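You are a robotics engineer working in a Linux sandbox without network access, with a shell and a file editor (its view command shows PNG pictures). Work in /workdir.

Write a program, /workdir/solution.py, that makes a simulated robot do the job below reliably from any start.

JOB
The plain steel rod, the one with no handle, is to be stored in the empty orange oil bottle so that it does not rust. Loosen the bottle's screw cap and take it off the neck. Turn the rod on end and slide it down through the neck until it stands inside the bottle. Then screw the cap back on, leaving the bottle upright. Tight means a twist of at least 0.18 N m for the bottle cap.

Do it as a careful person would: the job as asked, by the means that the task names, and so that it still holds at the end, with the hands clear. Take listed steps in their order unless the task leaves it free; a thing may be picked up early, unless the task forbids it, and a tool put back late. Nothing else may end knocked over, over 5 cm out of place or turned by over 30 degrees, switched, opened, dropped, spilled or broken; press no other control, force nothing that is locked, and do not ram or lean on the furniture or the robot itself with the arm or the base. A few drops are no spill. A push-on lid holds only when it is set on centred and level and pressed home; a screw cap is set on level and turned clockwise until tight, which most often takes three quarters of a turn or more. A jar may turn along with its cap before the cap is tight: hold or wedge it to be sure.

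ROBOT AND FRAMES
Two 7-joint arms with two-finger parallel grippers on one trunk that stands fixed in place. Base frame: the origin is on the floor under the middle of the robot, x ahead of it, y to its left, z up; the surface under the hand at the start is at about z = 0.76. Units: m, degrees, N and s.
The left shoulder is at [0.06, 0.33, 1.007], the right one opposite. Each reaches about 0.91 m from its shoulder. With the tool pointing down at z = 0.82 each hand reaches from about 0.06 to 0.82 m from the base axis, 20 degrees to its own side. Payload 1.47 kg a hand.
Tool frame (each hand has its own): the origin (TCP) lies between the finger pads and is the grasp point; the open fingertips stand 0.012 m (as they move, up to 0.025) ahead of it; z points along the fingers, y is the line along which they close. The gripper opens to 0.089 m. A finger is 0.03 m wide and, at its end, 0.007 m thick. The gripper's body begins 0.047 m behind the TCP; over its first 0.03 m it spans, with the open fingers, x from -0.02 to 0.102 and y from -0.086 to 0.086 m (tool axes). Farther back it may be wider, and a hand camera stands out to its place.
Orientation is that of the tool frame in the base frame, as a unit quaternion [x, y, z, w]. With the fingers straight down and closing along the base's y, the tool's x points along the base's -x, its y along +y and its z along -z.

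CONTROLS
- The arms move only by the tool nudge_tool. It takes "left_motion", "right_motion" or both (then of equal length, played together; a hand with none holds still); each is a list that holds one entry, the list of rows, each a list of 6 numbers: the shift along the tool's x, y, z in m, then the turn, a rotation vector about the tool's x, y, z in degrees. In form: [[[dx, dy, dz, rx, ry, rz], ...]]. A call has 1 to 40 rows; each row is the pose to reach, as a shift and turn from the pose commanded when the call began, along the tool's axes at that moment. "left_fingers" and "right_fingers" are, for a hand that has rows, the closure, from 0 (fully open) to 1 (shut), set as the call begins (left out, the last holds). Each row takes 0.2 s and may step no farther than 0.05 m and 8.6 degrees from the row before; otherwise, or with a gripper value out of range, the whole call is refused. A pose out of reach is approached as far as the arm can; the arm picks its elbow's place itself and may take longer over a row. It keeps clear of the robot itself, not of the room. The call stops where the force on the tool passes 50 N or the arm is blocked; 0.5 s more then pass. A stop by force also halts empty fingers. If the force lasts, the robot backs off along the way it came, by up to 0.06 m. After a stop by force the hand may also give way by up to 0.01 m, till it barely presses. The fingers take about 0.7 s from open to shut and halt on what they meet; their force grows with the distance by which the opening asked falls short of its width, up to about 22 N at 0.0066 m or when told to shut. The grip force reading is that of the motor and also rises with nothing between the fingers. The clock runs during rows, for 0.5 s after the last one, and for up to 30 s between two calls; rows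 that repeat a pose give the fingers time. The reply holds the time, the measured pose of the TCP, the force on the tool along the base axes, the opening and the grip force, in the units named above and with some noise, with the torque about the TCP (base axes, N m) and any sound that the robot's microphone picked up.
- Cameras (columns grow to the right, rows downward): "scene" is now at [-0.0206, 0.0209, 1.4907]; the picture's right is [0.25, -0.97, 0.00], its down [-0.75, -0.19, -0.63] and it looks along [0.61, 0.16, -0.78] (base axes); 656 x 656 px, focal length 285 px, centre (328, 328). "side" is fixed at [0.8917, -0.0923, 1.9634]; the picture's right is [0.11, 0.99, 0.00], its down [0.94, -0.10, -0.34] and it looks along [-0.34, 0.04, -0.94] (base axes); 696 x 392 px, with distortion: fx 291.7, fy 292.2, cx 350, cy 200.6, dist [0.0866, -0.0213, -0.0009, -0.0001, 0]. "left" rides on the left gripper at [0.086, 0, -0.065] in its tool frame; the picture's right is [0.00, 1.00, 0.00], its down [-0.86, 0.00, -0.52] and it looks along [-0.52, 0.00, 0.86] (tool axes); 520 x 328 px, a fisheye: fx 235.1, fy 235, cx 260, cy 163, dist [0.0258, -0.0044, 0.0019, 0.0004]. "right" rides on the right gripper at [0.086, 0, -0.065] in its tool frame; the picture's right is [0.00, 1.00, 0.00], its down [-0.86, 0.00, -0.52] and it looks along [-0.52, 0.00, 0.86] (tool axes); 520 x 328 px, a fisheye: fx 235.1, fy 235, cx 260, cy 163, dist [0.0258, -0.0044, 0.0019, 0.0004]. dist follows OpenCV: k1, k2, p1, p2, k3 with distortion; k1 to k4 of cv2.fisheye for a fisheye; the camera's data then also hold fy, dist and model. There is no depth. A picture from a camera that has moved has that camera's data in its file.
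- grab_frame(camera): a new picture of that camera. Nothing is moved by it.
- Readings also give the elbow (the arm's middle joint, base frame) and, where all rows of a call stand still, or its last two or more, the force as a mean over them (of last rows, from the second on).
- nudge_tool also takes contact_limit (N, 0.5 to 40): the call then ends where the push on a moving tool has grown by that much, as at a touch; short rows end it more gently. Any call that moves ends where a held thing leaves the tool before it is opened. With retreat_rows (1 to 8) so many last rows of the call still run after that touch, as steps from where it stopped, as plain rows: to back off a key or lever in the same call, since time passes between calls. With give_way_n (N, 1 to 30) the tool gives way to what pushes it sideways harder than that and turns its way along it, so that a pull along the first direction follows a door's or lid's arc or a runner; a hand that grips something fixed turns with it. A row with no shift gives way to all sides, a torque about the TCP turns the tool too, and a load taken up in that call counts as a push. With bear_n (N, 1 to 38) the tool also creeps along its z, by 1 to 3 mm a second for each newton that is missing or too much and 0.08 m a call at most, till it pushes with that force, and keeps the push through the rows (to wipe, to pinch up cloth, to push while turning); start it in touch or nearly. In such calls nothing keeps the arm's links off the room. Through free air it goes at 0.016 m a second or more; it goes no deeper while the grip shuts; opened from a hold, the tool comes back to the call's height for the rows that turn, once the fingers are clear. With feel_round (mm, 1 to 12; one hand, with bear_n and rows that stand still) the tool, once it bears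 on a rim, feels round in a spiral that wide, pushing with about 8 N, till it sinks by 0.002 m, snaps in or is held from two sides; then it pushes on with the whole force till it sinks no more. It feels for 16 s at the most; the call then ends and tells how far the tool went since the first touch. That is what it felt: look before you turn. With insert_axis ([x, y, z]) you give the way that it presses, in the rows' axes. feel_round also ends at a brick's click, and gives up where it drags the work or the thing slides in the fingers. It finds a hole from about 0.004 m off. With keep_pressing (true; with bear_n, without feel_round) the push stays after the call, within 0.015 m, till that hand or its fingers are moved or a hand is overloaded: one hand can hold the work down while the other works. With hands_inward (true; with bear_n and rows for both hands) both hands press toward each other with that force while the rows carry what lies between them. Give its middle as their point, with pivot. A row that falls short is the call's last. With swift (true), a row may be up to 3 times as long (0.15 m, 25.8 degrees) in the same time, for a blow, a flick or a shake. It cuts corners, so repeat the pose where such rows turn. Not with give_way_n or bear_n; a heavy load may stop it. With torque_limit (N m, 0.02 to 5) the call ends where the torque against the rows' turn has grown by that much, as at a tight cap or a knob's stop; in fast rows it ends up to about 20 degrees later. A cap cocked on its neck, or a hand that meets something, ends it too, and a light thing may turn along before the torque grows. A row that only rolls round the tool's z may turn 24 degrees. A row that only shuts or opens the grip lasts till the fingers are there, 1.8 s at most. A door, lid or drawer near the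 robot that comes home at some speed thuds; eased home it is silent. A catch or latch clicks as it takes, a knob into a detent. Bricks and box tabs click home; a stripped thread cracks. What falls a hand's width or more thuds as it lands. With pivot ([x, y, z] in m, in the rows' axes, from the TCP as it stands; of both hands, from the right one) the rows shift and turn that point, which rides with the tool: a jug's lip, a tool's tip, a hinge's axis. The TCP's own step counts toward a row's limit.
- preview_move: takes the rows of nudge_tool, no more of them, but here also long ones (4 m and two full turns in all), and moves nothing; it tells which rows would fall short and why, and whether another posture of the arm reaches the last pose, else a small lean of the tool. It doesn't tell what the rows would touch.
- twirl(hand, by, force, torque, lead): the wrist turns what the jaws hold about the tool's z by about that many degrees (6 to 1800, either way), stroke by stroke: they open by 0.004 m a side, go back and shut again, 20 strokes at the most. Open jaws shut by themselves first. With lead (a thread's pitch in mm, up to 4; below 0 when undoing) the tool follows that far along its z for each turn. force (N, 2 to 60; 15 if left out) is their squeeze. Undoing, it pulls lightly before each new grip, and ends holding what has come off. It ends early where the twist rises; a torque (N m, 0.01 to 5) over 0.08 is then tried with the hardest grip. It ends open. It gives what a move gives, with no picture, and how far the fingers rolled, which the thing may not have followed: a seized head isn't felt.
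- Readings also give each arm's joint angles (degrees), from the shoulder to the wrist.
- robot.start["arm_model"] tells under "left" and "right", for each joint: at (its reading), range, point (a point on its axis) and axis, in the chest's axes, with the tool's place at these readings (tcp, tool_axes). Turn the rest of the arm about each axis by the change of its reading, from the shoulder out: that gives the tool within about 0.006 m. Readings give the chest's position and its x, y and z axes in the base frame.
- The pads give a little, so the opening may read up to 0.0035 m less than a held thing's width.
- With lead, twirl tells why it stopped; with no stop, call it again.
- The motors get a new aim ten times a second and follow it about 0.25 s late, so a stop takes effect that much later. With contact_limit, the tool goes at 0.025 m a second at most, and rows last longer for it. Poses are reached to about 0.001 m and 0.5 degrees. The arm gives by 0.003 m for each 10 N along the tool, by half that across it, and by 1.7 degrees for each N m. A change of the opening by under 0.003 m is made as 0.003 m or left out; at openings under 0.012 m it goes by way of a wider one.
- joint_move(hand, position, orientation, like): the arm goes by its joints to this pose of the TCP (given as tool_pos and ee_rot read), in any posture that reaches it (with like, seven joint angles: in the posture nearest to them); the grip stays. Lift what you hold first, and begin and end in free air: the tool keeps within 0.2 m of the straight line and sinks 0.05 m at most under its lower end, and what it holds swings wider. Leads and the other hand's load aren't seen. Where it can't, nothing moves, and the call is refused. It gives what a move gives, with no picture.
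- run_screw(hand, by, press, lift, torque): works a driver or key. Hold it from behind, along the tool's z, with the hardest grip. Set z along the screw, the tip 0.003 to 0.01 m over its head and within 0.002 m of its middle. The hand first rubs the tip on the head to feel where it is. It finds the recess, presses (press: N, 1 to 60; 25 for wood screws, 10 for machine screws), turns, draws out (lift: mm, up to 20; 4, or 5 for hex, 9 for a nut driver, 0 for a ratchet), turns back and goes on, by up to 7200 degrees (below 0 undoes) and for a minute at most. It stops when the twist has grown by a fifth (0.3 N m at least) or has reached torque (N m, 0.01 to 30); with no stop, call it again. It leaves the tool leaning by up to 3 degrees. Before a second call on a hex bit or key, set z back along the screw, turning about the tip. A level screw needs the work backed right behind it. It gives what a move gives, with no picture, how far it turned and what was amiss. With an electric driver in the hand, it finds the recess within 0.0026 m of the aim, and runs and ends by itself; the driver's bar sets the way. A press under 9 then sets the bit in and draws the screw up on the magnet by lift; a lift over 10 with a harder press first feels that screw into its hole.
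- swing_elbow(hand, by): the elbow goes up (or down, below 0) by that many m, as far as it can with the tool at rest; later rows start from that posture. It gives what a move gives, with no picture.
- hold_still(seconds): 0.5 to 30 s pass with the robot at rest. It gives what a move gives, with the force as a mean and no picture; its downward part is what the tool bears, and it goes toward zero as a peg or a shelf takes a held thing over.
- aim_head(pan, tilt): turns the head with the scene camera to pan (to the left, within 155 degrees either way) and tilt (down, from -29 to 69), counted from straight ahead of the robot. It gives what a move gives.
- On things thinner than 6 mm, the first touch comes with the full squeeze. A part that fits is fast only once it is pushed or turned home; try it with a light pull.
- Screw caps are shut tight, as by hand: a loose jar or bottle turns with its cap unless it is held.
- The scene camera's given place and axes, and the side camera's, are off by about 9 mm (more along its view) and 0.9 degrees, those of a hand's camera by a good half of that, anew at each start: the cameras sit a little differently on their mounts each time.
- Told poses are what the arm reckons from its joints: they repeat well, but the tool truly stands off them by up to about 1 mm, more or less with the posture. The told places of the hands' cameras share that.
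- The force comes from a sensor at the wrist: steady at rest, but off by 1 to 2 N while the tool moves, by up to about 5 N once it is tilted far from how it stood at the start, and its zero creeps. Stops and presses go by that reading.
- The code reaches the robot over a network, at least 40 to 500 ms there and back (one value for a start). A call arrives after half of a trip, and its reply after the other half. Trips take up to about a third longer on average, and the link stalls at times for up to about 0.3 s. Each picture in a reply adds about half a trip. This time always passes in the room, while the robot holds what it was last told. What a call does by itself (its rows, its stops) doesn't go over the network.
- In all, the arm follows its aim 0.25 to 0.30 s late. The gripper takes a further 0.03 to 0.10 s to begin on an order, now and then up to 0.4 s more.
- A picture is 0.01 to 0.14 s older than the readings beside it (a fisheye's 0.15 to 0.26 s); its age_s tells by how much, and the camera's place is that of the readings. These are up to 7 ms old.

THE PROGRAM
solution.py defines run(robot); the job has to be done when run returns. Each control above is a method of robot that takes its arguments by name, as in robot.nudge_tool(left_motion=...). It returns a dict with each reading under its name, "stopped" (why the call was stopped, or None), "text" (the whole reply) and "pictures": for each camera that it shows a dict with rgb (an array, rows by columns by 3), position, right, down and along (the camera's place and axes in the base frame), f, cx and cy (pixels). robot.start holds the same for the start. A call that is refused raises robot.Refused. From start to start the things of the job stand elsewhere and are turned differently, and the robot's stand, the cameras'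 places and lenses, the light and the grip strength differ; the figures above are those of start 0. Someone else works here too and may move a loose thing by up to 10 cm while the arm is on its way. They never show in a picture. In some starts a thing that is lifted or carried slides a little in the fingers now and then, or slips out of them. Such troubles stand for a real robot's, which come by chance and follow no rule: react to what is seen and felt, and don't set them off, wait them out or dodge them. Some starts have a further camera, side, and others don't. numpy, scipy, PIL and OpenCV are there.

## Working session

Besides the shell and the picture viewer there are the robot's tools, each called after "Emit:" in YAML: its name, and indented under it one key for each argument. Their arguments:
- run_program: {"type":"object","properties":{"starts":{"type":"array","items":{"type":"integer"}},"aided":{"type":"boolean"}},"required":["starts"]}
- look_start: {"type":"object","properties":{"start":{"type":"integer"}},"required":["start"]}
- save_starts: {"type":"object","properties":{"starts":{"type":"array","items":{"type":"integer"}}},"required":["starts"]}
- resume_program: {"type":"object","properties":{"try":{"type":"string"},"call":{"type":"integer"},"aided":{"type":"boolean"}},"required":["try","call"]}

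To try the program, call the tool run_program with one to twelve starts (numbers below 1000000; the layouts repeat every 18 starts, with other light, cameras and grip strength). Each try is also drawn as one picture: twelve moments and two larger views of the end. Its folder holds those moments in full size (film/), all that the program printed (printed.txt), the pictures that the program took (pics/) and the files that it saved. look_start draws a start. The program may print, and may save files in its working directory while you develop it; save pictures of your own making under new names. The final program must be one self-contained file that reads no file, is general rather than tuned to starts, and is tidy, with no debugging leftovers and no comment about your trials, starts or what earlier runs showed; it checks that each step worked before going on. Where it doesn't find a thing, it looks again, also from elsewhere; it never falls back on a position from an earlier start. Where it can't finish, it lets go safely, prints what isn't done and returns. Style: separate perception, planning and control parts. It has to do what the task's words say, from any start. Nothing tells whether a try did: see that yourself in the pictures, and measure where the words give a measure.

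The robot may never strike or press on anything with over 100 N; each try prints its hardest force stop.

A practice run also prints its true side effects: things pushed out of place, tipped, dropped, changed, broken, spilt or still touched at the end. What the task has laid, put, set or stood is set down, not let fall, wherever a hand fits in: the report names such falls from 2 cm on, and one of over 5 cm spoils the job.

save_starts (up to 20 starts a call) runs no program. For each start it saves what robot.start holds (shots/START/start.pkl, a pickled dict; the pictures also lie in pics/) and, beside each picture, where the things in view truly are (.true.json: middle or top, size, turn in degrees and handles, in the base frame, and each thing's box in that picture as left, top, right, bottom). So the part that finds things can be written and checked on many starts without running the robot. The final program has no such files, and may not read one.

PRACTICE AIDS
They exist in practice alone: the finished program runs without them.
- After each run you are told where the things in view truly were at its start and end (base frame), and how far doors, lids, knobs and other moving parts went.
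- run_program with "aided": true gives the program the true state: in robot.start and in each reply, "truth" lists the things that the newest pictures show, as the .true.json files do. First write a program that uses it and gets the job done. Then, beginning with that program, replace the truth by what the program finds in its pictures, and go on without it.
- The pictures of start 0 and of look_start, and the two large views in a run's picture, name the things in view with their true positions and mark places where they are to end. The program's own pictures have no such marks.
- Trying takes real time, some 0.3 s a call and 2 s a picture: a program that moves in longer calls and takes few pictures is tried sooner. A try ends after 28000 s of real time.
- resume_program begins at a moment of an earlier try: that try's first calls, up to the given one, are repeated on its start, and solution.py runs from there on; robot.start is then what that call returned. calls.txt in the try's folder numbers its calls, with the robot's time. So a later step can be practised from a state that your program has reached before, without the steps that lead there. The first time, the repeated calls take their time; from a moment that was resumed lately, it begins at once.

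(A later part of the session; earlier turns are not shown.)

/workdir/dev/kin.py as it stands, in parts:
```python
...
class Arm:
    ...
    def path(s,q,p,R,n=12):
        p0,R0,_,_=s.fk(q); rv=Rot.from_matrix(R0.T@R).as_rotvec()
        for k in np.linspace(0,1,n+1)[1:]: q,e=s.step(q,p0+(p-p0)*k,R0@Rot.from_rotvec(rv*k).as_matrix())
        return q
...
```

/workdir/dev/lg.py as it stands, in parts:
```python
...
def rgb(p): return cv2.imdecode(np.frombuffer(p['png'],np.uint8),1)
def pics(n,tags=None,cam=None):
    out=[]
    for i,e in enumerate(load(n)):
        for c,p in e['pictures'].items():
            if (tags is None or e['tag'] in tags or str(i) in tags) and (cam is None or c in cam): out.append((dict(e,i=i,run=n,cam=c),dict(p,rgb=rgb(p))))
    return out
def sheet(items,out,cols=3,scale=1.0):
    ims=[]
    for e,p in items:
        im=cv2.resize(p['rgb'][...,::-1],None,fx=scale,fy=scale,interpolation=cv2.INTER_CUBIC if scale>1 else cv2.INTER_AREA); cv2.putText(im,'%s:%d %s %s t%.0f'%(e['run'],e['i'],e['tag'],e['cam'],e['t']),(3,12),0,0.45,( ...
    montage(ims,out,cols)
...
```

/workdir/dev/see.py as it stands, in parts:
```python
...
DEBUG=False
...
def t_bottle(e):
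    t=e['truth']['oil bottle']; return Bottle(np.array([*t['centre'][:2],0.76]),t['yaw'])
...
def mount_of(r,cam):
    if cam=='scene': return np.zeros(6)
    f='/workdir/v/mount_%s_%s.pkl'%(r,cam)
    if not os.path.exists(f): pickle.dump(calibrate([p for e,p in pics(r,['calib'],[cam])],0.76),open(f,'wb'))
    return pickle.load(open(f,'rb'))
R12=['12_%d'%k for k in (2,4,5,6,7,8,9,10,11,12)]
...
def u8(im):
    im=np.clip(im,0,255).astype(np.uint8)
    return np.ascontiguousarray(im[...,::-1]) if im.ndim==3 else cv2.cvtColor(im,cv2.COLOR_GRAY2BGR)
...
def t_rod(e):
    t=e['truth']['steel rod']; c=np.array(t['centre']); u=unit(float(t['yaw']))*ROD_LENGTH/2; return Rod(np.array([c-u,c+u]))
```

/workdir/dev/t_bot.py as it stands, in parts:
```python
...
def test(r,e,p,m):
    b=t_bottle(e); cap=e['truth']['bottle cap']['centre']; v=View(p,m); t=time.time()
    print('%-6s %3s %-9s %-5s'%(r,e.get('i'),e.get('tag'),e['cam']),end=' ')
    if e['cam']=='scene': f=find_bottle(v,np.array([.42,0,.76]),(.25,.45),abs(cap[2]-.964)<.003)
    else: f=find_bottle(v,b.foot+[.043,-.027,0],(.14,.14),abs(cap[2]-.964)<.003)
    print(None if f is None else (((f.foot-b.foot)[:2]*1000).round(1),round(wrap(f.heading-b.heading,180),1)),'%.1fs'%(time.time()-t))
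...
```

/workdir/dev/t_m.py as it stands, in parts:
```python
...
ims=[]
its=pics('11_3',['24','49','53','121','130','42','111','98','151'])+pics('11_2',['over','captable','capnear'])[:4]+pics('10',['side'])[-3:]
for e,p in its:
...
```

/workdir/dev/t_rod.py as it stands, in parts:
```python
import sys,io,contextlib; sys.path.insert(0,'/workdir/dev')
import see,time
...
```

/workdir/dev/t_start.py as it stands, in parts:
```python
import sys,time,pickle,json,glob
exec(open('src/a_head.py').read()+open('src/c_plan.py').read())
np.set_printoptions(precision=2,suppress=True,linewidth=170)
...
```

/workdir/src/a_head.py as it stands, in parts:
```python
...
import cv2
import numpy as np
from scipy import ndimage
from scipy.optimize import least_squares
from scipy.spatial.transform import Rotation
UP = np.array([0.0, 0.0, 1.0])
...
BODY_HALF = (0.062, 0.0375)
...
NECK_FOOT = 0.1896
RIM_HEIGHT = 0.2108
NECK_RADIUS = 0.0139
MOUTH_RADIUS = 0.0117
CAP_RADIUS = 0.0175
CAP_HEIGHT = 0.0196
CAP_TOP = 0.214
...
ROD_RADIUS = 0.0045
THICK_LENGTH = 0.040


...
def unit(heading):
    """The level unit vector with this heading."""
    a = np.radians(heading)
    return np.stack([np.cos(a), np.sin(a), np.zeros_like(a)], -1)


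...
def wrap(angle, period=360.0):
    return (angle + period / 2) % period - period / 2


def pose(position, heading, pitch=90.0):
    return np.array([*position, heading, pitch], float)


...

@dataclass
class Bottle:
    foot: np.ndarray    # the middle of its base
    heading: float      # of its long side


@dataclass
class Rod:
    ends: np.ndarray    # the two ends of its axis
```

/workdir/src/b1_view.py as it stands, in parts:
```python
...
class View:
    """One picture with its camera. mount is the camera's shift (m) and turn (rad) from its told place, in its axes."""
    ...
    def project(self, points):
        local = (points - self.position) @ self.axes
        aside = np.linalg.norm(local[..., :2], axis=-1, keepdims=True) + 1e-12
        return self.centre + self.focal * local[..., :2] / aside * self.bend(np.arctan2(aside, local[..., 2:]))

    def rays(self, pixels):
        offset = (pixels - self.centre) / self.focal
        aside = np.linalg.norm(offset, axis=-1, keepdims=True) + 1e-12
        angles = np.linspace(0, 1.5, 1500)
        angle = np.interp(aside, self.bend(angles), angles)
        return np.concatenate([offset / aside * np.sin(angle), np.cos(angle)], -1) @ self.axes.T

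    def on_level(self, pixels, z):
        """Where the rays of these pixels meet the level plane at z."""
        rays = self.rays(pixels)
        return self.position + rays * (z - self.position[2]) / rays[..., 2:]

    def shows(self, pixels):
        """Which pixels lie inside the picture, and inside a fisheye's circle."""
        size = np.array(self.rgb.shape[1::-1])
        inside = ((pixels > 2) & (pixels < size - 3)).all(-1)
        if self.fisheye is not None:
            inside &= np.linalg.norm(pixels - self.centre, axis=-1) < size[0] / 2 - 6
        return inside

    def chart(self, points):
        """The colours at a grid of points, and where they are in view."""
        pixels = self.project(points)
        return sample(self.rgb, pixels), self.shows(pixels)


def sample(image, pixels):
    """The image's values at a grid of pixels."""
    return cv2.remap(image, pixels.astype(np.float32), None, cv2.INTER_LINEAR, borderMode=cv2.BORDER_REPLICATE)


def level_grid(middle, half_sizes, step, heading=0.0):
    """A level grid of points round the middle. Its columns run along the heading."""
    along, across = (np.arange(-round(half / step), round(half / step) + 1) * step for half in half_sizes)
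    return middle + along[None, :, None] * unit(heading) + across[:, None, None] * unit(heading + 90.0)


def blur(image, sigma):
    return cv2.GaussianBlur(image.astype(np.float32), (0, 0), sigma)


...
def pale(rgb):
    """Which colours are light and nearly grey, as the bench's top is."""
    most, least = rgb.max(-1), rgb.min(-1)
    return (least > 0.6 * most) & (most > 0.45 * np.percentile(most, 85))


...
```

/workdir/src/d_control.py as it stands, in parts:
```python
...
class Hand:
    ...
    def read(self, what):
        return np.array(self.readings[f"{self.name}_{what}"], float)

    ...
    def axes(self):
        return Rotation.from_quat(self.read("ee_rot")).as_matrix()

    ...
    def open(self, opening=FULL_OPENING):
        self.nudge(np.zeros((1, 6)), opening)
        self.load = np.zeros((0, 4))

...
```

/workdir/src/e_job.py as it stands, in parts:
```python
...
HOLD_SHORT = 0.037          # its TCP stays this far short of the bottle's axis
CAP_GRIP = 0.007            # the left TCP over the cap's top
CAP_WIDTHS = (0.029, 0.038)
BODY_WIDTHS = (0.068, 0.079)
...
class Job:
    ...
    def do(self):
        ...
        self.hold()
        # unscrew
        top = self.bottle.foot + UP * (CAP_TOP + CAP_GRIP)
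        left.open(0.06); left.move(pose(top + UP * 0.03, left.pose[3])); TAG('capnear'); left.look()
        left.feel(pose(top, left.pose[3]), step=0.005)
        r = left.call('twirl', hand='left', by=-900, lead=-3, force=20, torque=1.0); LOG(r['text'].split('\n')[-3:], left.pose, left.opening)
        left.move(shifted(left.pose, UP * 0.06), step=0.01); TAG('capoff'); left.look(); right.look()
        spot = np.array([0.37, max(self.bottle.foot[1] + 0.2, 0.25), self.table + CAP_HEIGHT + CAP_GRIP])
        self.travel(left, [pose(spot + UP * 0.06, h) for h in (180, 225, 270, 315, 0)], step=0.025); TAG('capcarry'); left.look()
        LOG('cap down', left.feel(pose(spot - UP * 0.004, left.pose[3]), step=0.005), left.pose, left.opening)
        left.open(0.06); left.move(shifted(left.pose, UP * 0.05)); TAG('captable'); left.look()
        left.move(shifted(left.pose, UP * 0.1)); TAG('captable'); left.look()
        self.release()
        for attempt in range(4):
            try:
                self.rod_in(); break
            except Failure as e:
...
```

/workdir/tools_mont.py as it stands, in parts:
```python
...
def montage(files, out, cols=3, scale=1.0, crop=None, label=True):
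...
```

```bash
cd /workdir
cat > dev/t_v.py <<'E'
import sys; sys.path.insert(0,'/workdir/dev')
from see import *
ims=[]
def crop(e,p,mr,pt,half=.03):
    v=View(p,mount_of(mr,e['cam'])); c=v.project(np.array(pt)); s=half/np.linalg.norm(pt-v.position)*240
    px=c+np.stack(np.meshgrid(np.linspace(-s,s,230),np.linspace(-s,s,230)),-1); im=u8(cv2.remap(v.rgb,px.astype(np.float32),None,cv2.INTER_CUBIC))
    cv2.putText(im,'%s:%d %s'%(e['run'],e['i'],e['tag']),(3,12),0,.45,(0,255,0),1); ims.append(im)
for r,mr in (('9_0','9_0'),('10','9_0'),('11_2','12_2'),('11_3','11_3')):
    for e,p in pics(r,None,['left']):
        if 'bottle cap' not in e['truth']: continue
        c=e['truth']['bottle cap']; 
        if e['tag'] in('captable','side','capcarry') or (e['tag'] in('capoff','capover')): crop(e,p,mr,c['centre']); 
        if e['tag'] in('capoff','capover','side'): crop(e,p,mr,t_bottle(e).foot+UP*.21)
print(len(ims)); montage(ims[:40],'v/a.png',8)
E
python3 dev/t_v.py
```

```text
27
```

View /workdir/v/a.png

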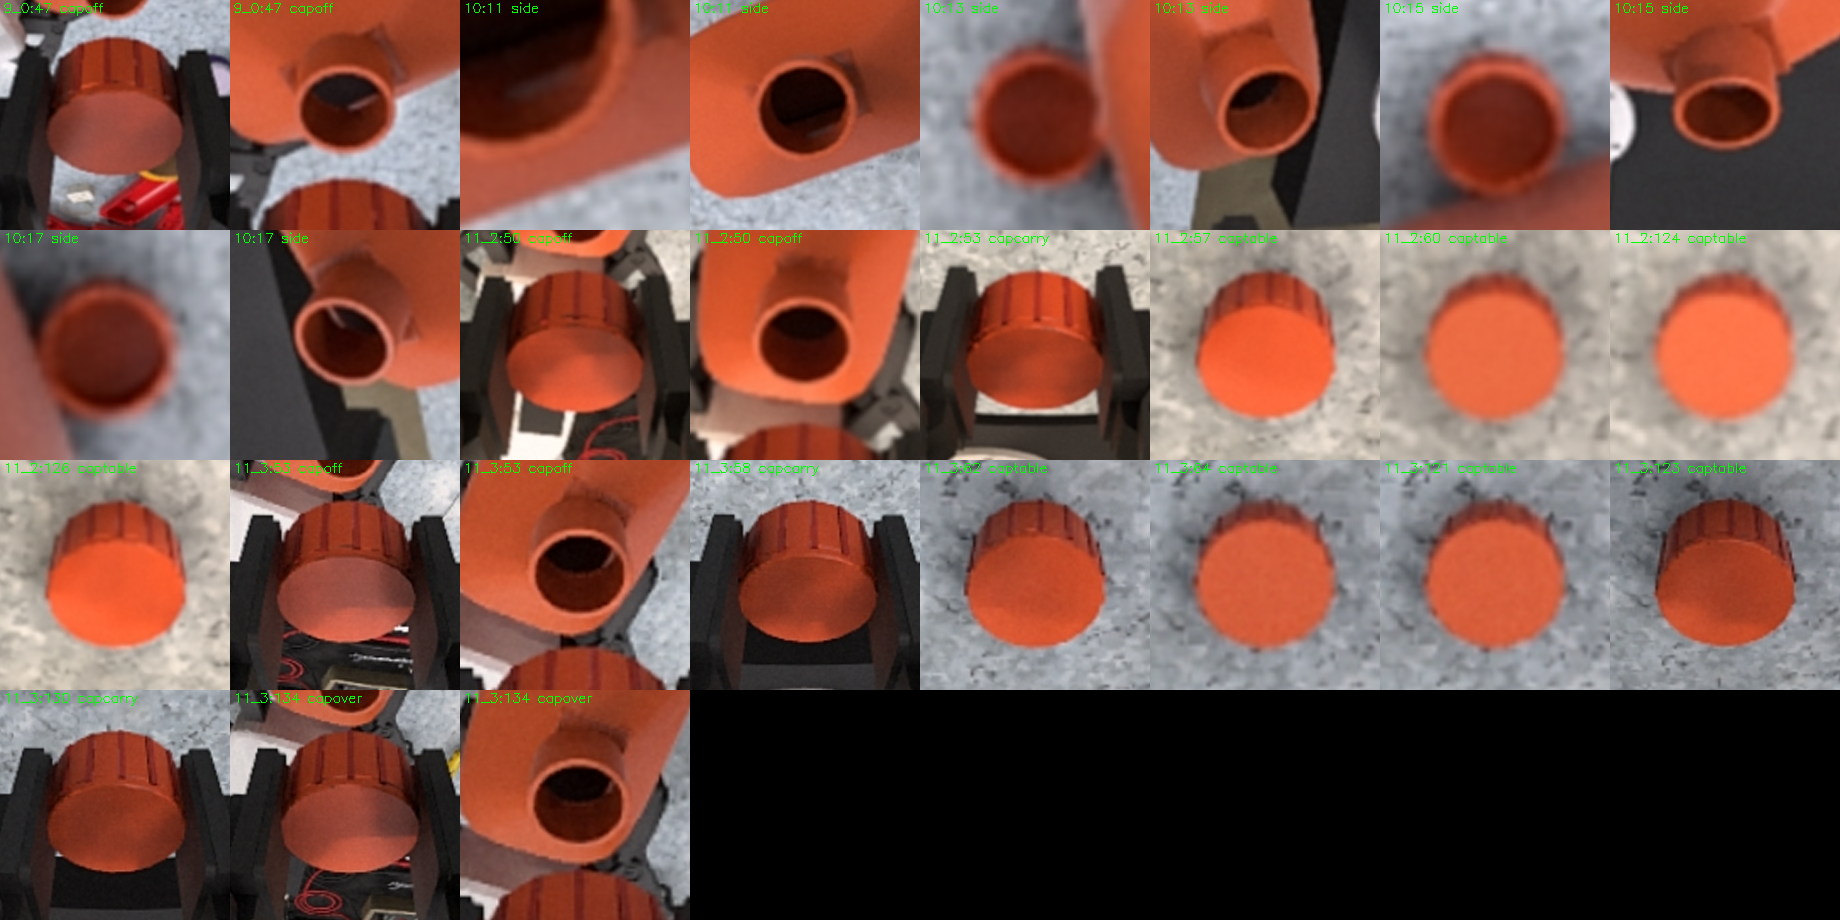

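```bash
cd /workdir; cat > src/b2_outline.py <<'E'

# ----------------------------------------------------------------------------------------------------------------
# Perception: the bottle and its cap
# ----------------------------------------------------------------------------------------------------------------

def section(z, half_long, half_short=None, corner=None):
    """A level rectangle with round corners, or a circle, about the z axis."""
    half_short, corner = half_short or half_long, corner or half_long
    out = unit(np.arange(0.0, 360.0, 7.5) + 3.75)
    return out * corner + np.sign(out) * [half_long - corner, half_short - corner, 0.0] + UP * z


# Convex solids, as points on their hulls.
BODY = np.vstack([section(0.0, 0.059, 0.0335, 0.0205), section(0.0045, 0.062, 0.0365, 0.0235),
                  section(0.1435, 0.062, 0.0365, 0.0235), section(0.1527, 0.0592, 0.0353, 0.0235),
                  section(NECK_FOOT, 0.0108)])
NECK = np.vstack([section(z, NECK_RADIUS) for z in (NECK_FOOT, RIM_HEIGHT)])
CAP = np.vstack([section(z, CAP_RADIUS) for z in (-CAP_HEIGHT / 2, CAP_HEIGHT / 2)])


def bottle_solids(capped):
    return [BODY, CAP + UP * (CAP_TOP - CAP_HEIGHT / 2) if capped else NECK]


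def orange(view, faint=False):
    """Where the picture has the colour of the bottle and its cap; faint takes in their sheen at a grazing angle."""
    hue, saturation, value = cv2.cvtColor(blur(view.rgb, 0.6) / 255, cv2.COLOR_RGB2HSV).transpose(2, 0, 1)
    hue = wrap(hue)
    mask = (hue > 4) & (hue < 22) & (saturation > 0.42) & (value > 0.17)
    if faint:
        mask |= (hue > -12) & (hue < 20) & (saturation > 0.2) & (saturation < 0.55) & (value > 0.3)
    return mask.astype(np.float32)


def contour(view, solid):
    """Evenly spread points round the outline of a convex solid, and its outward normals in the picture."""
    local = (solid - view.position) @ turn_up_to(solid.mean(0) - view.position)
    hull = solid[cv2.convexHull((local[:, :2] / local[:, 2:]).astype(np.float32), returnPoints=False).ravel()]
    loop = np.vstack([hull, hull[:1]])
    run = np.r_[0, np.cumsum(np.linalg.norm(np.diff(view.project(loop), axis=0), axis=1) + 1e-9)]
    at = np.linspace(0, run[-1], int(np.clip(run[-1] / 2.5, 24, 240)), endpoint=False)
    points, before, after = (np.column_stack([np.interp((at + k) % run[-1], run, column) for column in loop.T])
                             for k in (0, -1, 1))
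    normals = (view.project(after) - view.project(before)) @ [[0, -1], [1, 0]]
    normals *= np.sign(((view.project(points) - view.project(hull.mean(0))) * normals).sum())
    return points, normals / (np.linalg.norm(normals, axis=1, keepdims=True) + 1e-9)


def silhouette(view, contours, grow):
    """The pixels inside these contours, grown by some pixels."""
    mask = np.zeros(view.rgb.shape[:2], np.float32)
    for points, _ in contours:
        cv2.fillPoly(mask, [view.project(points).round().astype(np.int32)], 1.0)
    return cv2.dilate(mask, np.ones((2 * grow + 1,) * 2, np.uint8))


def edges(mask, strength, pixels, normals, reach):
    """Along each normal, the nearest spot where the mask ends, moved to where the strength falls; and which have one."""
    steps = np.arange(-reach - 4, reach + 4.1, 0.5)
    lines = pixels[:, None] + steps[:, None] * normals[:, None]
    runs = sliding_window_view(sample(mask, lines) > 0.5, 16, axis=1)
    ends = runs[..., 4:8].all(-1) & ~runs[..., 8:12].any(-1)
    window = np.where(ends, np.abs(steps[7:-8]), np.inf).argmin(1)[:, None] + np.arange(2, 13)
    fall = np.take_along_axis(np.maximum(-np.diff(sample(strength, lines), axis=1), 0), window, 1) ** 2 + 1e-9
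    offsets = ((steps[window] + 0.25) * fall).sum(1) / fall.sum(1)
    return pixels + offsets[:, None] * normals, ends.any(1)


def fit_outline(view, solids, place, guess, spread, reaches, hidden=0.0):
    """Fit the orange outline of solids that place(parameters) turns and shifts, leaving out hidden pixels.

    Gives the parameters, and the share of the outline that is seen where it should be.
    """
    found, guess, spread = np.array(guess, float), np.array(guess, float), np.array(spread, float)
    mask, redness = orange(view, faint=True), view.rgb[..., 0] - view.rgb[..., 1]
    for reach in reaches:
        turn, shift = place(found)
        contours, free = [contour(view, solid @ turn.T + shift) for solid in solids], []
        for own in contours:
            covered = silhouette(view, [other for other in contours if other is not own], 1) + hidden
            pixels = view.project(own[0])
            free.append(view.shows(pixels) & (sample(covered, pixels[None])[0] < 0.5))
        points, normals = (np.vstack(part)[np.concatenate(free)] for part in zip(*contours))
        if len(points) < 12:
            return found, 0.0
        spots, seen = edges(mask, redness, view.project(points), normals, reach)
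        local, spots, normals = (points[seen] - shift) @ turn, spots[seen], normals[seen]

        def misfits(parameters):
            turn, shift = place(parameters)
            return ((view.project(local @ turn.T + shift) - spots) * normals).sum(1)

        found = least_squares(lambda p: np.r_[misfits(p) / (reach / 4), (p - guess) / spread], found,
                              x_scale=spread, loss="cauchy", max_nfev=15).x
    return found, (np.abs(misfits(found)) < 1.0).sum() / len(points)


def fit_bottle(view, guess, capped, reaches=(16, 12, 6, 3, 2)):
    """The bottle near the guess, and the share of its outline that is seen."""
    found, share = fit_outline(view, bottle_solids(capped), lambda p: (about_up(p[3]), p[:3]),
                               [*guess.foot, guess.heading], [0.05, 0.05, 0.0002, 90.0], reaches)
    return Bottle(np.array([*found[:2], guess.foot[2]]), found[3]), share


def find_bottle(view, middle, half_sizes, capped):
    """The upright bottle in the part of the bench round the middle, or None."""
    feet = level_grid(middle, half_sizes, 0.01).reshape(-1, 3)
    inner = np.vstack([section(z, 0.05, 0.027, 0.018)[::4] for z in (0.015, 0.075, 0.14)]
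                      + [UP * z for z in (0.165, 0.18, 0.195, 0.205)] * 2)
    mask, fits = orange(view, faint=True), []
    for heading in range(0, 180, 30):
        pixels = view.project(feet[:, None] + inner @ about_up(heading).T)
        cover = ((sample(mask, pixels) * 2.5 - 1.5) * view.shows(pixels)).mean(1)
        score = cover / ((feet + UP * 0.1 - view.position) ** 2).sum(1).clip(0.12 ** 2)
        if score.max() > 0:
            fits.append(fit_bottle(view, Bottle(feet[score.argmax()], heading), capped))
    bottle, share = max(fits, key=lambda fit: fit[1], default=(None, 0.0))
    if DEBUG: print('share %.2f' % share, end=' ')
    return bottle if share > 0.5 else None


def is_hollow(view, centre, normal, radius):
    """Whether a round end with this rim is darker inside than on its rim."""
    rings = np.stack([section(0.0, radius * share) for share in (0.45, 0.6, 0.75, 0.88, 0.94, 1.0)])
    red = view.chart(centre + rings @ turn_up_to(normal).T)[0][..., 0]
    if DEBUG: print('hollow %.2f' % (np.median(red[:3]) / np.median(red[3:].max(0))), end=' ')
    return np.median(red[:3]) < 0.8 * np.median(red[3:].max(0))


def find_mouth(view, bottle):
    """The middle of the bottle's open mouth, from the inner edge of its rim, or None."""
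    centre, out = bottle.foot + UP * RIM_HEIGHT, section(0.0, 1.0)
    for reach in (0.003, 0.0015):
        radii = MOUTH_RADIUS + np.linspace(-reach, reach, 31)
        light = np.log(view.chart(centre + out[:, None] * radii[:, None])[0].sum(-1) + 150)
        rise = np.gradient(ndimage.gaussian_filter1d(light, 1.5, axis=1), axis=1)
        rim = centre + out * radii[rise.argmax(1), None]

        def misfits(spot):
            return np.linalg.norm(rim[:, :2] - spot[:2], axis=1) - MOUTH_RADIUS - spot[2]

        spot = least_squares(lambda p: np.r_[misfits(p), p[2]] / 0.0003, [*centre[:2], 0.0], x_scale=0.001, loss="cauchy").x
        centre = np.array([*spot[:2], centre[2]])
    if DEBUG: print('rim %.2f dr %.2f' % ((np.abs(misfits(spot)) < 0.0005).mean(), spot[2] * 1000), end=' ')
    return centre if (np.abs(misfits(spot)) < 0.0005).mean() > 0.6 and is_hollow(view, centre, UP, NECK_RADIUS) else None


def fit_loose_cap(view, spot, hidden):
    """The cap that rests on the bench near this spot, and the share of its outline that is seen."""
    found, share = fit_outline(view, [CAP], lambda p: (np.eye(3), p), spot + UP * CAP_HEIGHT / 2,
                               [0.02, 0.02, 0.0003], (8, 4, 2), hidden)
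    fits = [(share + 0.05, found, UP)]
    for heading in range(0, 180, 30):
        found, share = fit_outline(view, [CAP], lambda p: (turn_up_to(unit(p[3])), p[:3]),
                                   [*(spot + UP * CAP_RADIUS), heading], [0.02, 0.02, 0.0003, 90.0], (8, 4, 2, 2), hidden)
        fits.append((share, found[:3], unit(found[3])))
    if DEBUG: print('fits', np.round([f[0] for f in fits], 2), end=' ')
    share, middle, axis = max(fits, key=lambda fit: fit[0])
    facing = axis * np.sign((view.position - middle) @ axis)
    hollow = is_hollow(view, middle + facing * CAP_HEIGHT / 2, facing, CAP_RADIUS)
    return Cap(middle, -facing if hollow else facing), share


def find_cap(view, middle, radius, bottle):
    """The loose cap on the bench within the radius of the middle, or None."""
    turn = about_up(bottle.heading)
    hidden = silhouette(view, [contour(view, solid @ turn.T + bottle.foot) for solid in bottle_solids(False)], 3)
    blobs = ndimage.binary_opening(ndimage.binary_closing(orange(view) > 0.5, iterations=2) & (hidden < 0.5))
    _, _, stats, centres = cv2.connectedComponentsWithStats(blobs.astype(np.uint8))
    fits = []
    for area, centre in zip(stats[1:, cv2.CC_STAT_AREA], centres[1:]):
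        spot = view.on_level(centre, middle[2] + 0.013) - UP * 0.013
        whole = np.pi * (view.focal[0] * 0.018 / np.linalg.norm(spot - view.position)) ** 2
        if view.rays(centre)[2] < -0.3 and np.linalg.norm(spot - middle) < radius and 0.3 < area / whole < 1.8:
            fits.append(fit_loose_cap(view, spot, hidden))
    cap, share = max(fits, key=lambda fit: fit[1], default=(None, 0.0))
    return cap if share > 0.7 else None


def fit_held_cap(view, tcp, axes):
    """The cap that sits upright between the fingers, in the tool's frame, or None."""
    def place(p):
        return axes @ turn_up_to([np.sin(p[2]), 0, -np.cos(p[2])]), tcp + axes @ [p[0], 0, p[1]]

    pads = [tcp + np.array([[x, y * side, z] for x in (-0.016, 0.016) for y in (0.0165, 0.03) for z in (-0.03, 0.026)])
            @ axes.T for side in (-1, 1)]
    hidden = silhouette(view, [contour(view, pad) for pad in pads], 2)
    (x, z, tilt), share = fit_outline(view, [CAP], place, [0.0, CAP_GRIP + CAP_HEIGHT / 2, 0.0],
                                      [0.005, 0.003, 0.1], (16, 8, 4, 2), hidden)
    if DEBUG: print('held %.2f' % share, end=' ')
    return Cap(np.array([x, 0, z]), np.array([np.sin(tilt), 0, -np.cos(tilt)])) if share > 0.5 else None
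E
python3 - <<'E'
s=open('src/a_head.py').read()
s=s.replace("import numpy as np\n","import numpy as np\nfrom numpy.lib.stride_tricks import sliding_window_view\n")
s=s.replace('''def pose(position''','''def about_up(heading):
    return Rotation.from_euler("z", heading, degrees=True).as_matrix()


def turn_up_to(direction):
    """The least turn that takes the z axis to this direction."""
    return Rotation.align_vectors([direction], [UP])[0].as_matrix()


def pose(position''')
s=s.replace('''@dataclass
class Rod:
    ends: np.ndarray    # the two ends of its axis
''','''@dataclass
class Cap:
    middle: np.ndarray
    top: np.ndarray     # the outward normal of its closed end


@dataclass
class Rod:
    ends: np.ndarray    # of its axis, the thick one first
''')
s=s.replace("THICK_LENGTH = 0.040\n","CAP_GRIP = 0.007\n")
open('src/a_head.py','w').write(s)
E
cat > dev/t_cap.py <<'E'
import sys; sys.path.insert(0,'/workdir/dev')
import see,time
from see import *
see.DEBUG=True
for r,mr in (('9_0','9_0'),('10','9_0'),('11_2','12_2'),('11_3','11_3')):
    for e,p in pics(r,['captable','side','capcarry','capoff','capover'],['left']):
        c=e['truth']['bottle cap']; v=View(p,mount_of(mr,'left')); b=t_bottle(e); cc=np.array(c['centre'])
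        print('%-5s %3d %-8s'%(r,e['i'],e['tag']),end=' ')
        if e['tag'] in('captable','side'):
            f=find_cap(v,np.array([.4,.1,.76]),.4,b); print(None if f is None else ((1000*(f.middle-cc)).round(1),f.top.round(2)),end=' ')
        else:
            R=Rotation.from_quat(e['left_ee_rot']).as_matrix(); tcp=np.array(e['left_tool_pos']); f=fit_held_cap(v,tcp,R)
            print(None if f is None else ((1000*f.middle).round(1),np.degrees(f.top[0]).round(1)),(1000*(cc-tcp)@R).round(1),end=' ')
        if e['tag'] in('capoff','capover','side'):
            fb=find_bottle(v,b.foot,(.1,.1),False); m=fb and find_mouth(v,fb); print(fb and (1000*(fb.foot-b.foot))[:2].round(1),None if m is None else (1000*(m-b.foot))[:2].round(1),end='')
        print()
E
python3 dev/t_cap.py; python3 -c "import scipy,cv2,numpy;print(scipy.__version__,cv2.__version__,numpy.__version__)"
```

```text
9_0    47 capoff   held 0.93 (array([-2.6,  0. , 20.2]), np.float64(1.0)) [-0.6  0.4 16.4] share 0.88 rim 0.98 dr -0.37 hollow 0.35 [-0.7 -0.1] [-1.5  0.1]
10     11 side     None share 0.89 rim 0.96 dr -0.29 hollow 0.19 [-1.2 -0.4] [-1.1 -0.1]
10     13 side     fits [1.05 0.42 0.52 0.43 0.52 0.43 0.5 ] hollow 0.62 (array([-1.6,  0.2, -0.2]), array([-0., -0., -1.])) share 0.89 rim 1.00 dr -0.37 hollow 0.46 [-1.1 -0.6] [-0.4 -1.3]
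10     15 side     fits [1.05 0.61 0.57 0.56 0.35 0.45 0.52] hollow 0.72 (array([-2.7, -0.7, -0.2]), array([-0., -0., -1.])) share 0.86 rim 0.96 dr -0.55 hollow 0.43 [-1.5 -0.6] [ 1.1 -0.4]
10     17 side     fits [1.05 0.45 0.46 0.44 0.41 0.5  0.44] hollow 0.69 (array([-1.7, -1.7, -0.2]), array([-0., -0., -1.])) share 0.93 rim 0.96 dr -0.41 hollow 0.32 [-1.6 -0.6] [0.1 1. ]
11_2   50 capoff   held 0.66 (array([-1.1,  0. , 13.4]), np.float64(3.2)) [-0.5  0.1 12.8] share 0.75 rim 0.96 dr -0.40 hollow 0.28 [-0.8  1. ] [-0.4  0.2]
11_2   53 capcarry held 1.00 (array([-1.3,  0. ,  9.9]), np.float64(0.3)) [ 0.2 -0.2  8.2] 
11_2   57 captable fits [1.05 0.49 0.48 0.22 0.21 0.27 0.5 ] hollow 1.01 (array([-0.3, -0.4, -0.3]), array([0., 0., 1.])) 
11_2   60 captable fits [1.05 0.49 0.51 0.36 0.23 0.36 0.44] hollow 1.03 (array([-0.3, -0. , -0.1]), array([0., 0., 1.])) 
11_2  124 captable fits [1.03 0.47 0.51 0.3  0.23 0.27 0.44] hollow 1.03 (array([-0.3, -0.1, -0.1]), array([0., 0., 1.])) 
11_2  126 captable fits [1.04 0.49 0.58 0.23 0.19 0.19 0.52] hollow 1.00 (array([-0.4, -0.4, -0.2]), array([0., 0., 1.])) 
11_3   53 capoff   held 0.69 (array([-0.2,  0. , 17.2]), np.float64(-0.6)) [-0.3  0.2 17.4] share 0.79 rim 0.98 dr -0.05 hollow 0.32 [0.6 0.7] [0.9 0.9]
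11_3   58 capcarry held 0.78 (array([ 0. ,  0. , 16.3]), np.float64(-2.6)) [-0.7 -0.1 17.3] 
11_3   62 captable fits [1.02 0.51 0.49 0.24 0.2  0.23 0.44] hollow 0.95 (array([-0.1, -0.1, -0.5]), array([0., 0., 1.])) 
11_3   64 captable fits [1.05 0.47 0.51 0.35 0.27 0.33 0.47] hollow 1.01 (array([ 0.2, -0. , -0.3]), array([0., 0., 1.])) 
11_3  121 captable fits [1.03 0.45 0.49 0.3  0.29 0.28 0.43] hollow 1.01 (array([ 0.3, -0. , -0.3]), array([0., 0., 1.])) 
11_3  123 captable fits [0.9  0.58 0.53 0.25 0.25 0.25 0.28] hollow 0.96 (array([-0.2, -0.2, -0.6]), array([0., 0., 1.])) 
11_3  130 capcarry held 0.95 (array([ 0.5,  0. , 16.4]), np.float64(-0.6)) [ 1.   0.1 16.2] 
11_3  134 capover  held 0.56 (array([ 2.3,  0. , 15.4]), np.float64(-2.0)) [ 1.2 -0.7 16.8] share 0.79 rim 0.98 dr -0.07 hollow 0.31 [0.4 0.6] [0.7 0.6]
1.16.1 4.12.0 2.3.5
```

```bash
cd /workdir; sed -i 's/^MOUTH_RADIUS = .*/MOUTH_RADIUS = 0.0114/' src/a_head.py; sed -i 's/np.array(\[np.sin(tilt), 0, -np.cos(tilt)\])) if share > 0.5 else None/np.array([np.sin(tilt), 0, -np.cos(tilt)])) if share > 0.4 else None/' src/b2_outline.py
cat >> src/b4_rod.py <<'E'


def find_hanging_rod(view, before, grip, ahead, length):
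    """The rod that hangs from the grip and may lean along ahead, from what has changed since the picture before.

    Gives a point on its axis at the grip's height and its downward direction, or None.
    """
    change = np.abs(view.rgb / view.rgb.mean() - before.rgb / before.rgb.mean()).sum(-1)
    change = np.tanh(change / 0.5).astype(np.float32)
    offsets, leans = np.arange(-0.024, 0.0241, 0.0005), np.radians(np.arange(-16, 16.1, 0.25))
    downs = np.sin(leans)[:, None] * ahead - np.cos(leans)[:, None] * UP
    depths = np.linspace(0.03, length - 0.008, 30)
    cover = np.array([sample(change, view.project(grip + offsets[:, None, None] * ahead + depths[:, None] * down)).mean(1)
                      for down in downs])
    cover = ndimage.gaussian_filter1d(cover, 4, axis=1)
    score = cover[:, 24:-24] - 0.5 * (cover[:, :-48] + cover[:, 48:])
    lean, offset = np.unravel_index(score.argmax(), score.shape)
    if DEBUG: print('hang %.2f' % score.max(), end=' ')
    return (grip + offsets[24 + offset] * ahead, downs[lean]) if score.max() > 0.15 else None
E
cat >> src/b1_view.py <<'E'


class Bench:
    """Where the bench's top is bare, from several views. The bottle's own place counts as bare."""

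    def __init__(self, views, bottle):
        self.step = 0.005
        self.grid = level_grid(np.array([0.45, 0.0, bottle.foot[2]]), (0.4, 0.7), self.step)
        bare, seen = np.zeros((2, *self.grid.shape[:2]))
        for view in views:
            colours, shown = view.chart(self.grid)
            colours, rays = blur(colours, 0.7), self.grid - view.position
            shown &= -rays[..., 2] > 0.45 * np.linalg.norm(rays, axis=-1)
            tint = colours / (colours.sum(-1, keepdims=True) + 1)
            light = shown & pale(colours)
            bare += light & (np.abs(tint - np.median(tint[light], 0)).sum(-1) < 0.07)
            seen += shown
        bare = (bare >= 2) & (bare >= 0.4 * seen) | (from_bottle(self.grid, bottle) < 0.03)
        self.rooms = ndimage.distance_transform_edt(np.pad(bare, 1))[1:-1, 1:-1] * self.step

    def room(self, points):
        """How far these points are from the bench's edge and from the other things on it."""
        cells = (np.asarray(points) - self.grid[0, 0])[..., 1::-1] / self.step
        return ndimage.map_coordinates(self.rooms, np.moveaxis(np.atleast_2d(cells), -1, 0), order=1)
E
cat >> src/a_head.py <<'E'


def from_bottle(points, bottle):
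    """The level distance of points from the bottle's body."""
    local = np.abs((points - bottle.foot) @ about_up(bottle.heading))[..., :2] - BODY_HALF
    return np.linalg.norm(np.maximum(local, 0), axis=-1)
E
cat > dev/t_hang.py <<'E'
import sys; sys.path.insert(0,'/workdir/dev')
import see,time
from see import *
see.DEBUG=True
for r in ('11_2','11_3'):
    b0=View(pics(r,['neckbare'])[0][1])
    for e,p in pics(r,['hang','hang2'],['scene']):
        v=View(p); b=t_bottle(e); f=find_bottle(v,b.foot,(.12,.12),False); f0=find_bottle(b0,b.foot,(.12,.12),False); print((f.foot-f0.foot)*1000,end=' '); v.position=v.position+b.foot-f.foot
        R=Rotation.from_quat(e['right_ee_rot']).as_matrix(); g=np.array(e['right_tool_pos'])+R[:,2]*.021
        o=find_hanging_rod(v,b0,g,R[:,2],.175); t=e['truth']['steel rod']
        print(r,e['i'],(o[0]-g)@R[:,2]*1000,np.degrees(o[1]@R[:,2]).round(2),'centre err',(o[0]+o[1]*(g[2]-t['centre'][2])-t['centre'])@R*1000,t['tilt'])
ims=[]
for r in R12[:8]:
    its=pics(r,['calib']); B=Bench([View(p,mount_of(r,e['cam'])) for e,p in its],t_bottle(its[0][0]))
    im=u8(np.where(B.rooms>0,80+B.rooms*1200,0))[::-1]; ims.append(np.ascontiguousarray(im))
montage(ims,'v/a.png',8,1.4)
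E
python3 dev/t_hang.py
```

```text
share 1.00 share 0.97 [ 0.2858 -0.038   0.    ] hang 0.55 11_2 82 -0.499999999999977 3.52 centre err [ 0.2172  0.2465 -0.916 ] 93
share 0.91 share 0.97 [-0.4913 -0.135   0.    ] hang 0.36 11_2 86 1.0000000000000078 3.66 centre err [ 0.2565  0.4498 -0.1263] 94
share 0.95 share 0.82 [-0.7771 -0.6857  0.    ] hang 0.70 11_3 101 6.000000000000025 -0.95 centre err [0.0135 0.8097 3.4161] 90
share 0.89 share 0.82 [-1.2972 -0.8373  0.    ] hang 0.53 11_3 104 5.50000000000002 -1.02 centre err [0.0154 0.7765 2.9757] 90
```

View /workdir/v/a.png

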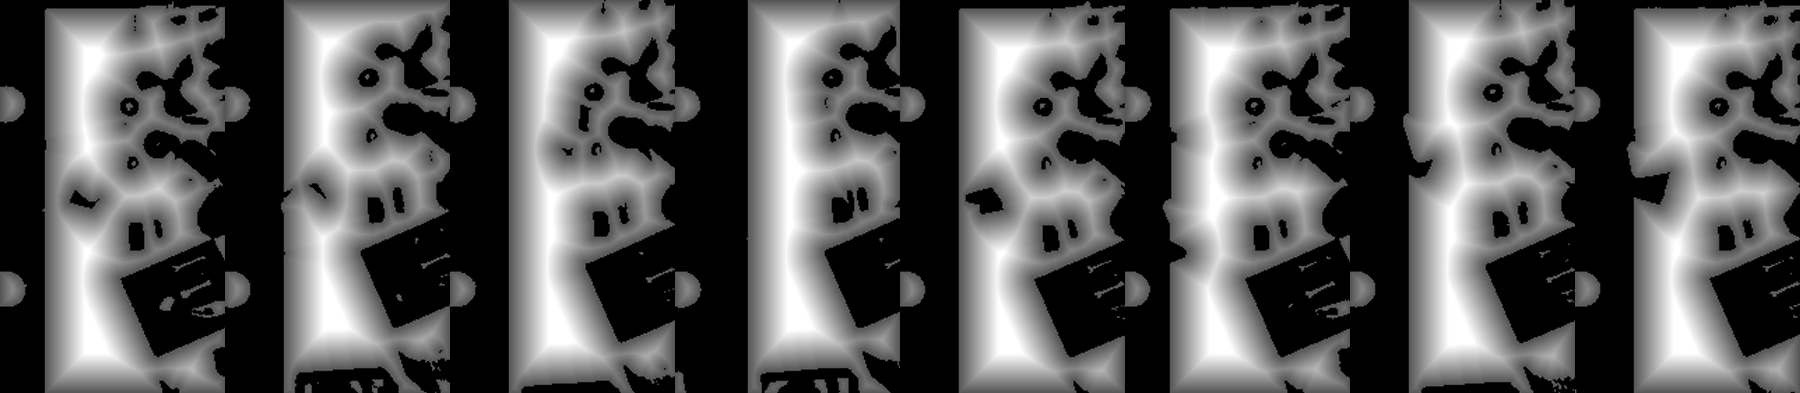

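```bash
cd /workdir; python3 - <<'E'
s=open('src/b1_view.py').read()
i=s.index('\n\nclass Bench:'); open('src/b1_view.py','w').write(s[:i])
open('src/b5_bench.py','w').write('''

# ----------------------------------------------------------------------------------------------------------------
# Perception: the bench
# ----------------------------------------------------------------------------------------------------------------

class Bench:
    """Where the bench's top is bare, from several views. The bottle's own place counts as bare."""

    def __init__(self, views, bottle):
        self.step = 0.005
        self.grid = level_grid(np.array([0.45, 0.0, bottle.foot[2]]), (0.4, 0.7), self.step)
        bare, seen = np.zeros((2, *self.grid.shape[:2]))
        for view in views:
            colours, shown = view.chart(self.grid)
            colours, rays = blur(colours, 0.7), self.grid - view.position
            shown &= -rays[..., 2] > 0.45 * np.linalg.norm(rays, axis=-1)
            shown &= sample(behind_bottle(view, bottle, True, 6), view.project(self.grid)) < 0.5
            tint = colours / (colours.sum(-1, keepdims=True) + 1)
            light = shown & pale(colours)
            bare += light & (np.abs(tint - np.median(tint[light], 0)).sum(-1) < 0.08)
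            seen += shown
        bare = (bare > 0) & (bare >= 0.4 * seen) | (from_bottle(self.grid, bottle) < 0.025)
        parts, _ = ndimage.label(bare)
        bare = parts == np.bincount(parts[bare]).argmax()
        self.rooms = ndimage.distance_transform_edt(np.pad(bare, 1))[1:-1, 1:-1] * self.step

    def room(self, points):
        """How far these points are from the bench's edge and from the other things on it."""
        cells = (np.atleast_2d(points) - self.grid[0, 0])[..., 1::-1] / self.step
        return ndimage.map_coordinates(self.rooms, np.moveaxis(cells, -1, 0), order=1)
''')
s=open('src/b2_outline.py').read()
s=s.replace('''    turn = about_up(bottle.heading)
    hidden = silhouette(view, [contour(view, solid @ turn.T + bottle.foot) for solid in bottle_solids(False)], 3)
''','''    hidden = behind_bottle(view, bottle, False, 3)
''')
s=s.replace('''def edges(mask''','''def behind_bottle(view, bottle, capped, grow):
    """The pixels that the bottle covers."""
    turn = about_up(bottle.heading)
    return silhouette(view, [contour(view, solid @ turn.T + bottle.foot) for solid in bottle_solids(capped)], grow)


def edges(mask''')
s=s.replace('''def is_hollow(''','''def align(picture, bottle):
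    """The mount with which the head's camera sees the open bottle where it is known to stand, or None."""
    told = View(picture)

    def place(mount):
        view = View(picture, mount)
        turn = told.axes @ view.axes.T
        return turn @ about_up(bottle.heading), told.position + turn @ (bottle.foot - view.position)

    mount, share = fit_outline(told, bottle_solids(False), place, np.zeros(6), [0.009] * 3 + [0.016] * 3, (16, 12, 6, 3, 2))
    if DEBUG: print('align %.2f' % share, end=' ')
    return mount if share > 0.6 else None


def is_hollow(''')
open('src/b2_outline.py','w').write(s)
E
sed -i 's/^    b0=View(pics(r,\[.neckbare.\])\[0\]\[1\])/    e0,p0=pics(r,["neckbare"])[0]; m=align(p0,t_bottle(e0)); b0=View(p0,m); print(m)/; s/v=View(p); b=t_bottle(e)/v=View(p,m); b=t_bottle(e)/; s/; v.position=v.position+b.foot-f.foot//' dev/t_hang.py; cat >> dev/t_hang.py <<'E'
see.DEBUG=False
import types
for r in R12:
    e,p=pics(r,['survey'])[0]; bs=see.bottle_solids; see.bottle_solids=lambda c:bs(True); m=align(p,t_bottle(e)); see.bottle_solids=bs
    print(r,None if m is None else (m[:3]*1000).round(0),None if m is None else np.degrees(m[3:]).round(1),end='; ')
E
python3 dev/t_hang.py
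```

```text
align 1.00 [-0.0002  0.0078  0.0105  0.014   0.0137 -0.0012]
share 1.00 share 1.00 [-0.1417  0.0442  0.    ] hang 0.56 11_2 82 2.5000000000000213 3.02 centre err [0.1692 0.2463 1.3   ] 93
share 0.97 share 1.00 [-0.2332 -0.0776  0.    ] hang 0.39 11_2 86 3.000000000000013 3.42 centre err [0.2345 0.4498 1.5688] 94
align 0.81 [ 0.0007  0.0055  0.0072  0.0139 -0.015   0.0012]
share 0.96 share 0.80 [ 0.0568 -0.1509  0.    ] hang 0.71 11_3 101 2.500000000000036 -0.45 centre err [0.0034 0.8097 0.6908] 90
share 0.89 share 0.80 [ 0.0816 -0.1423  0.    ] hang 0.55 11_3 104 2.0000000000000204 -0.27 centre err [0.0026 0.7766 0.642 ] 90
12_2 [-1.  2. 13.] [0.3 1.  0.3]; 12_4 [-10.  -4.  -7.] [0.2 0.6 0. ]; 12_5 [ 1. -4. -6.] [-1.   0.4 -0.4]; 12_6 [ -0.   1. -11.] [-0.7  0.9  0.1]; 12_7 [0. 5. 6.] [-0.6 -0.8 -0. ]; 12_8 [  5.   3. -21.] [-0.3 -0.2 -1.5]; 12_9 [-7. -6.  7.] [ 1.6 -0.   0.4]; 12_10 [1. 6. 2.] [0.1 0.  0.8]; 12_11 [  0.  -4. -14.] [-0.6 -0.3 -0.5]; 12_12 [-6.  8. -6.] [0.  0.2 0.8]; 
```

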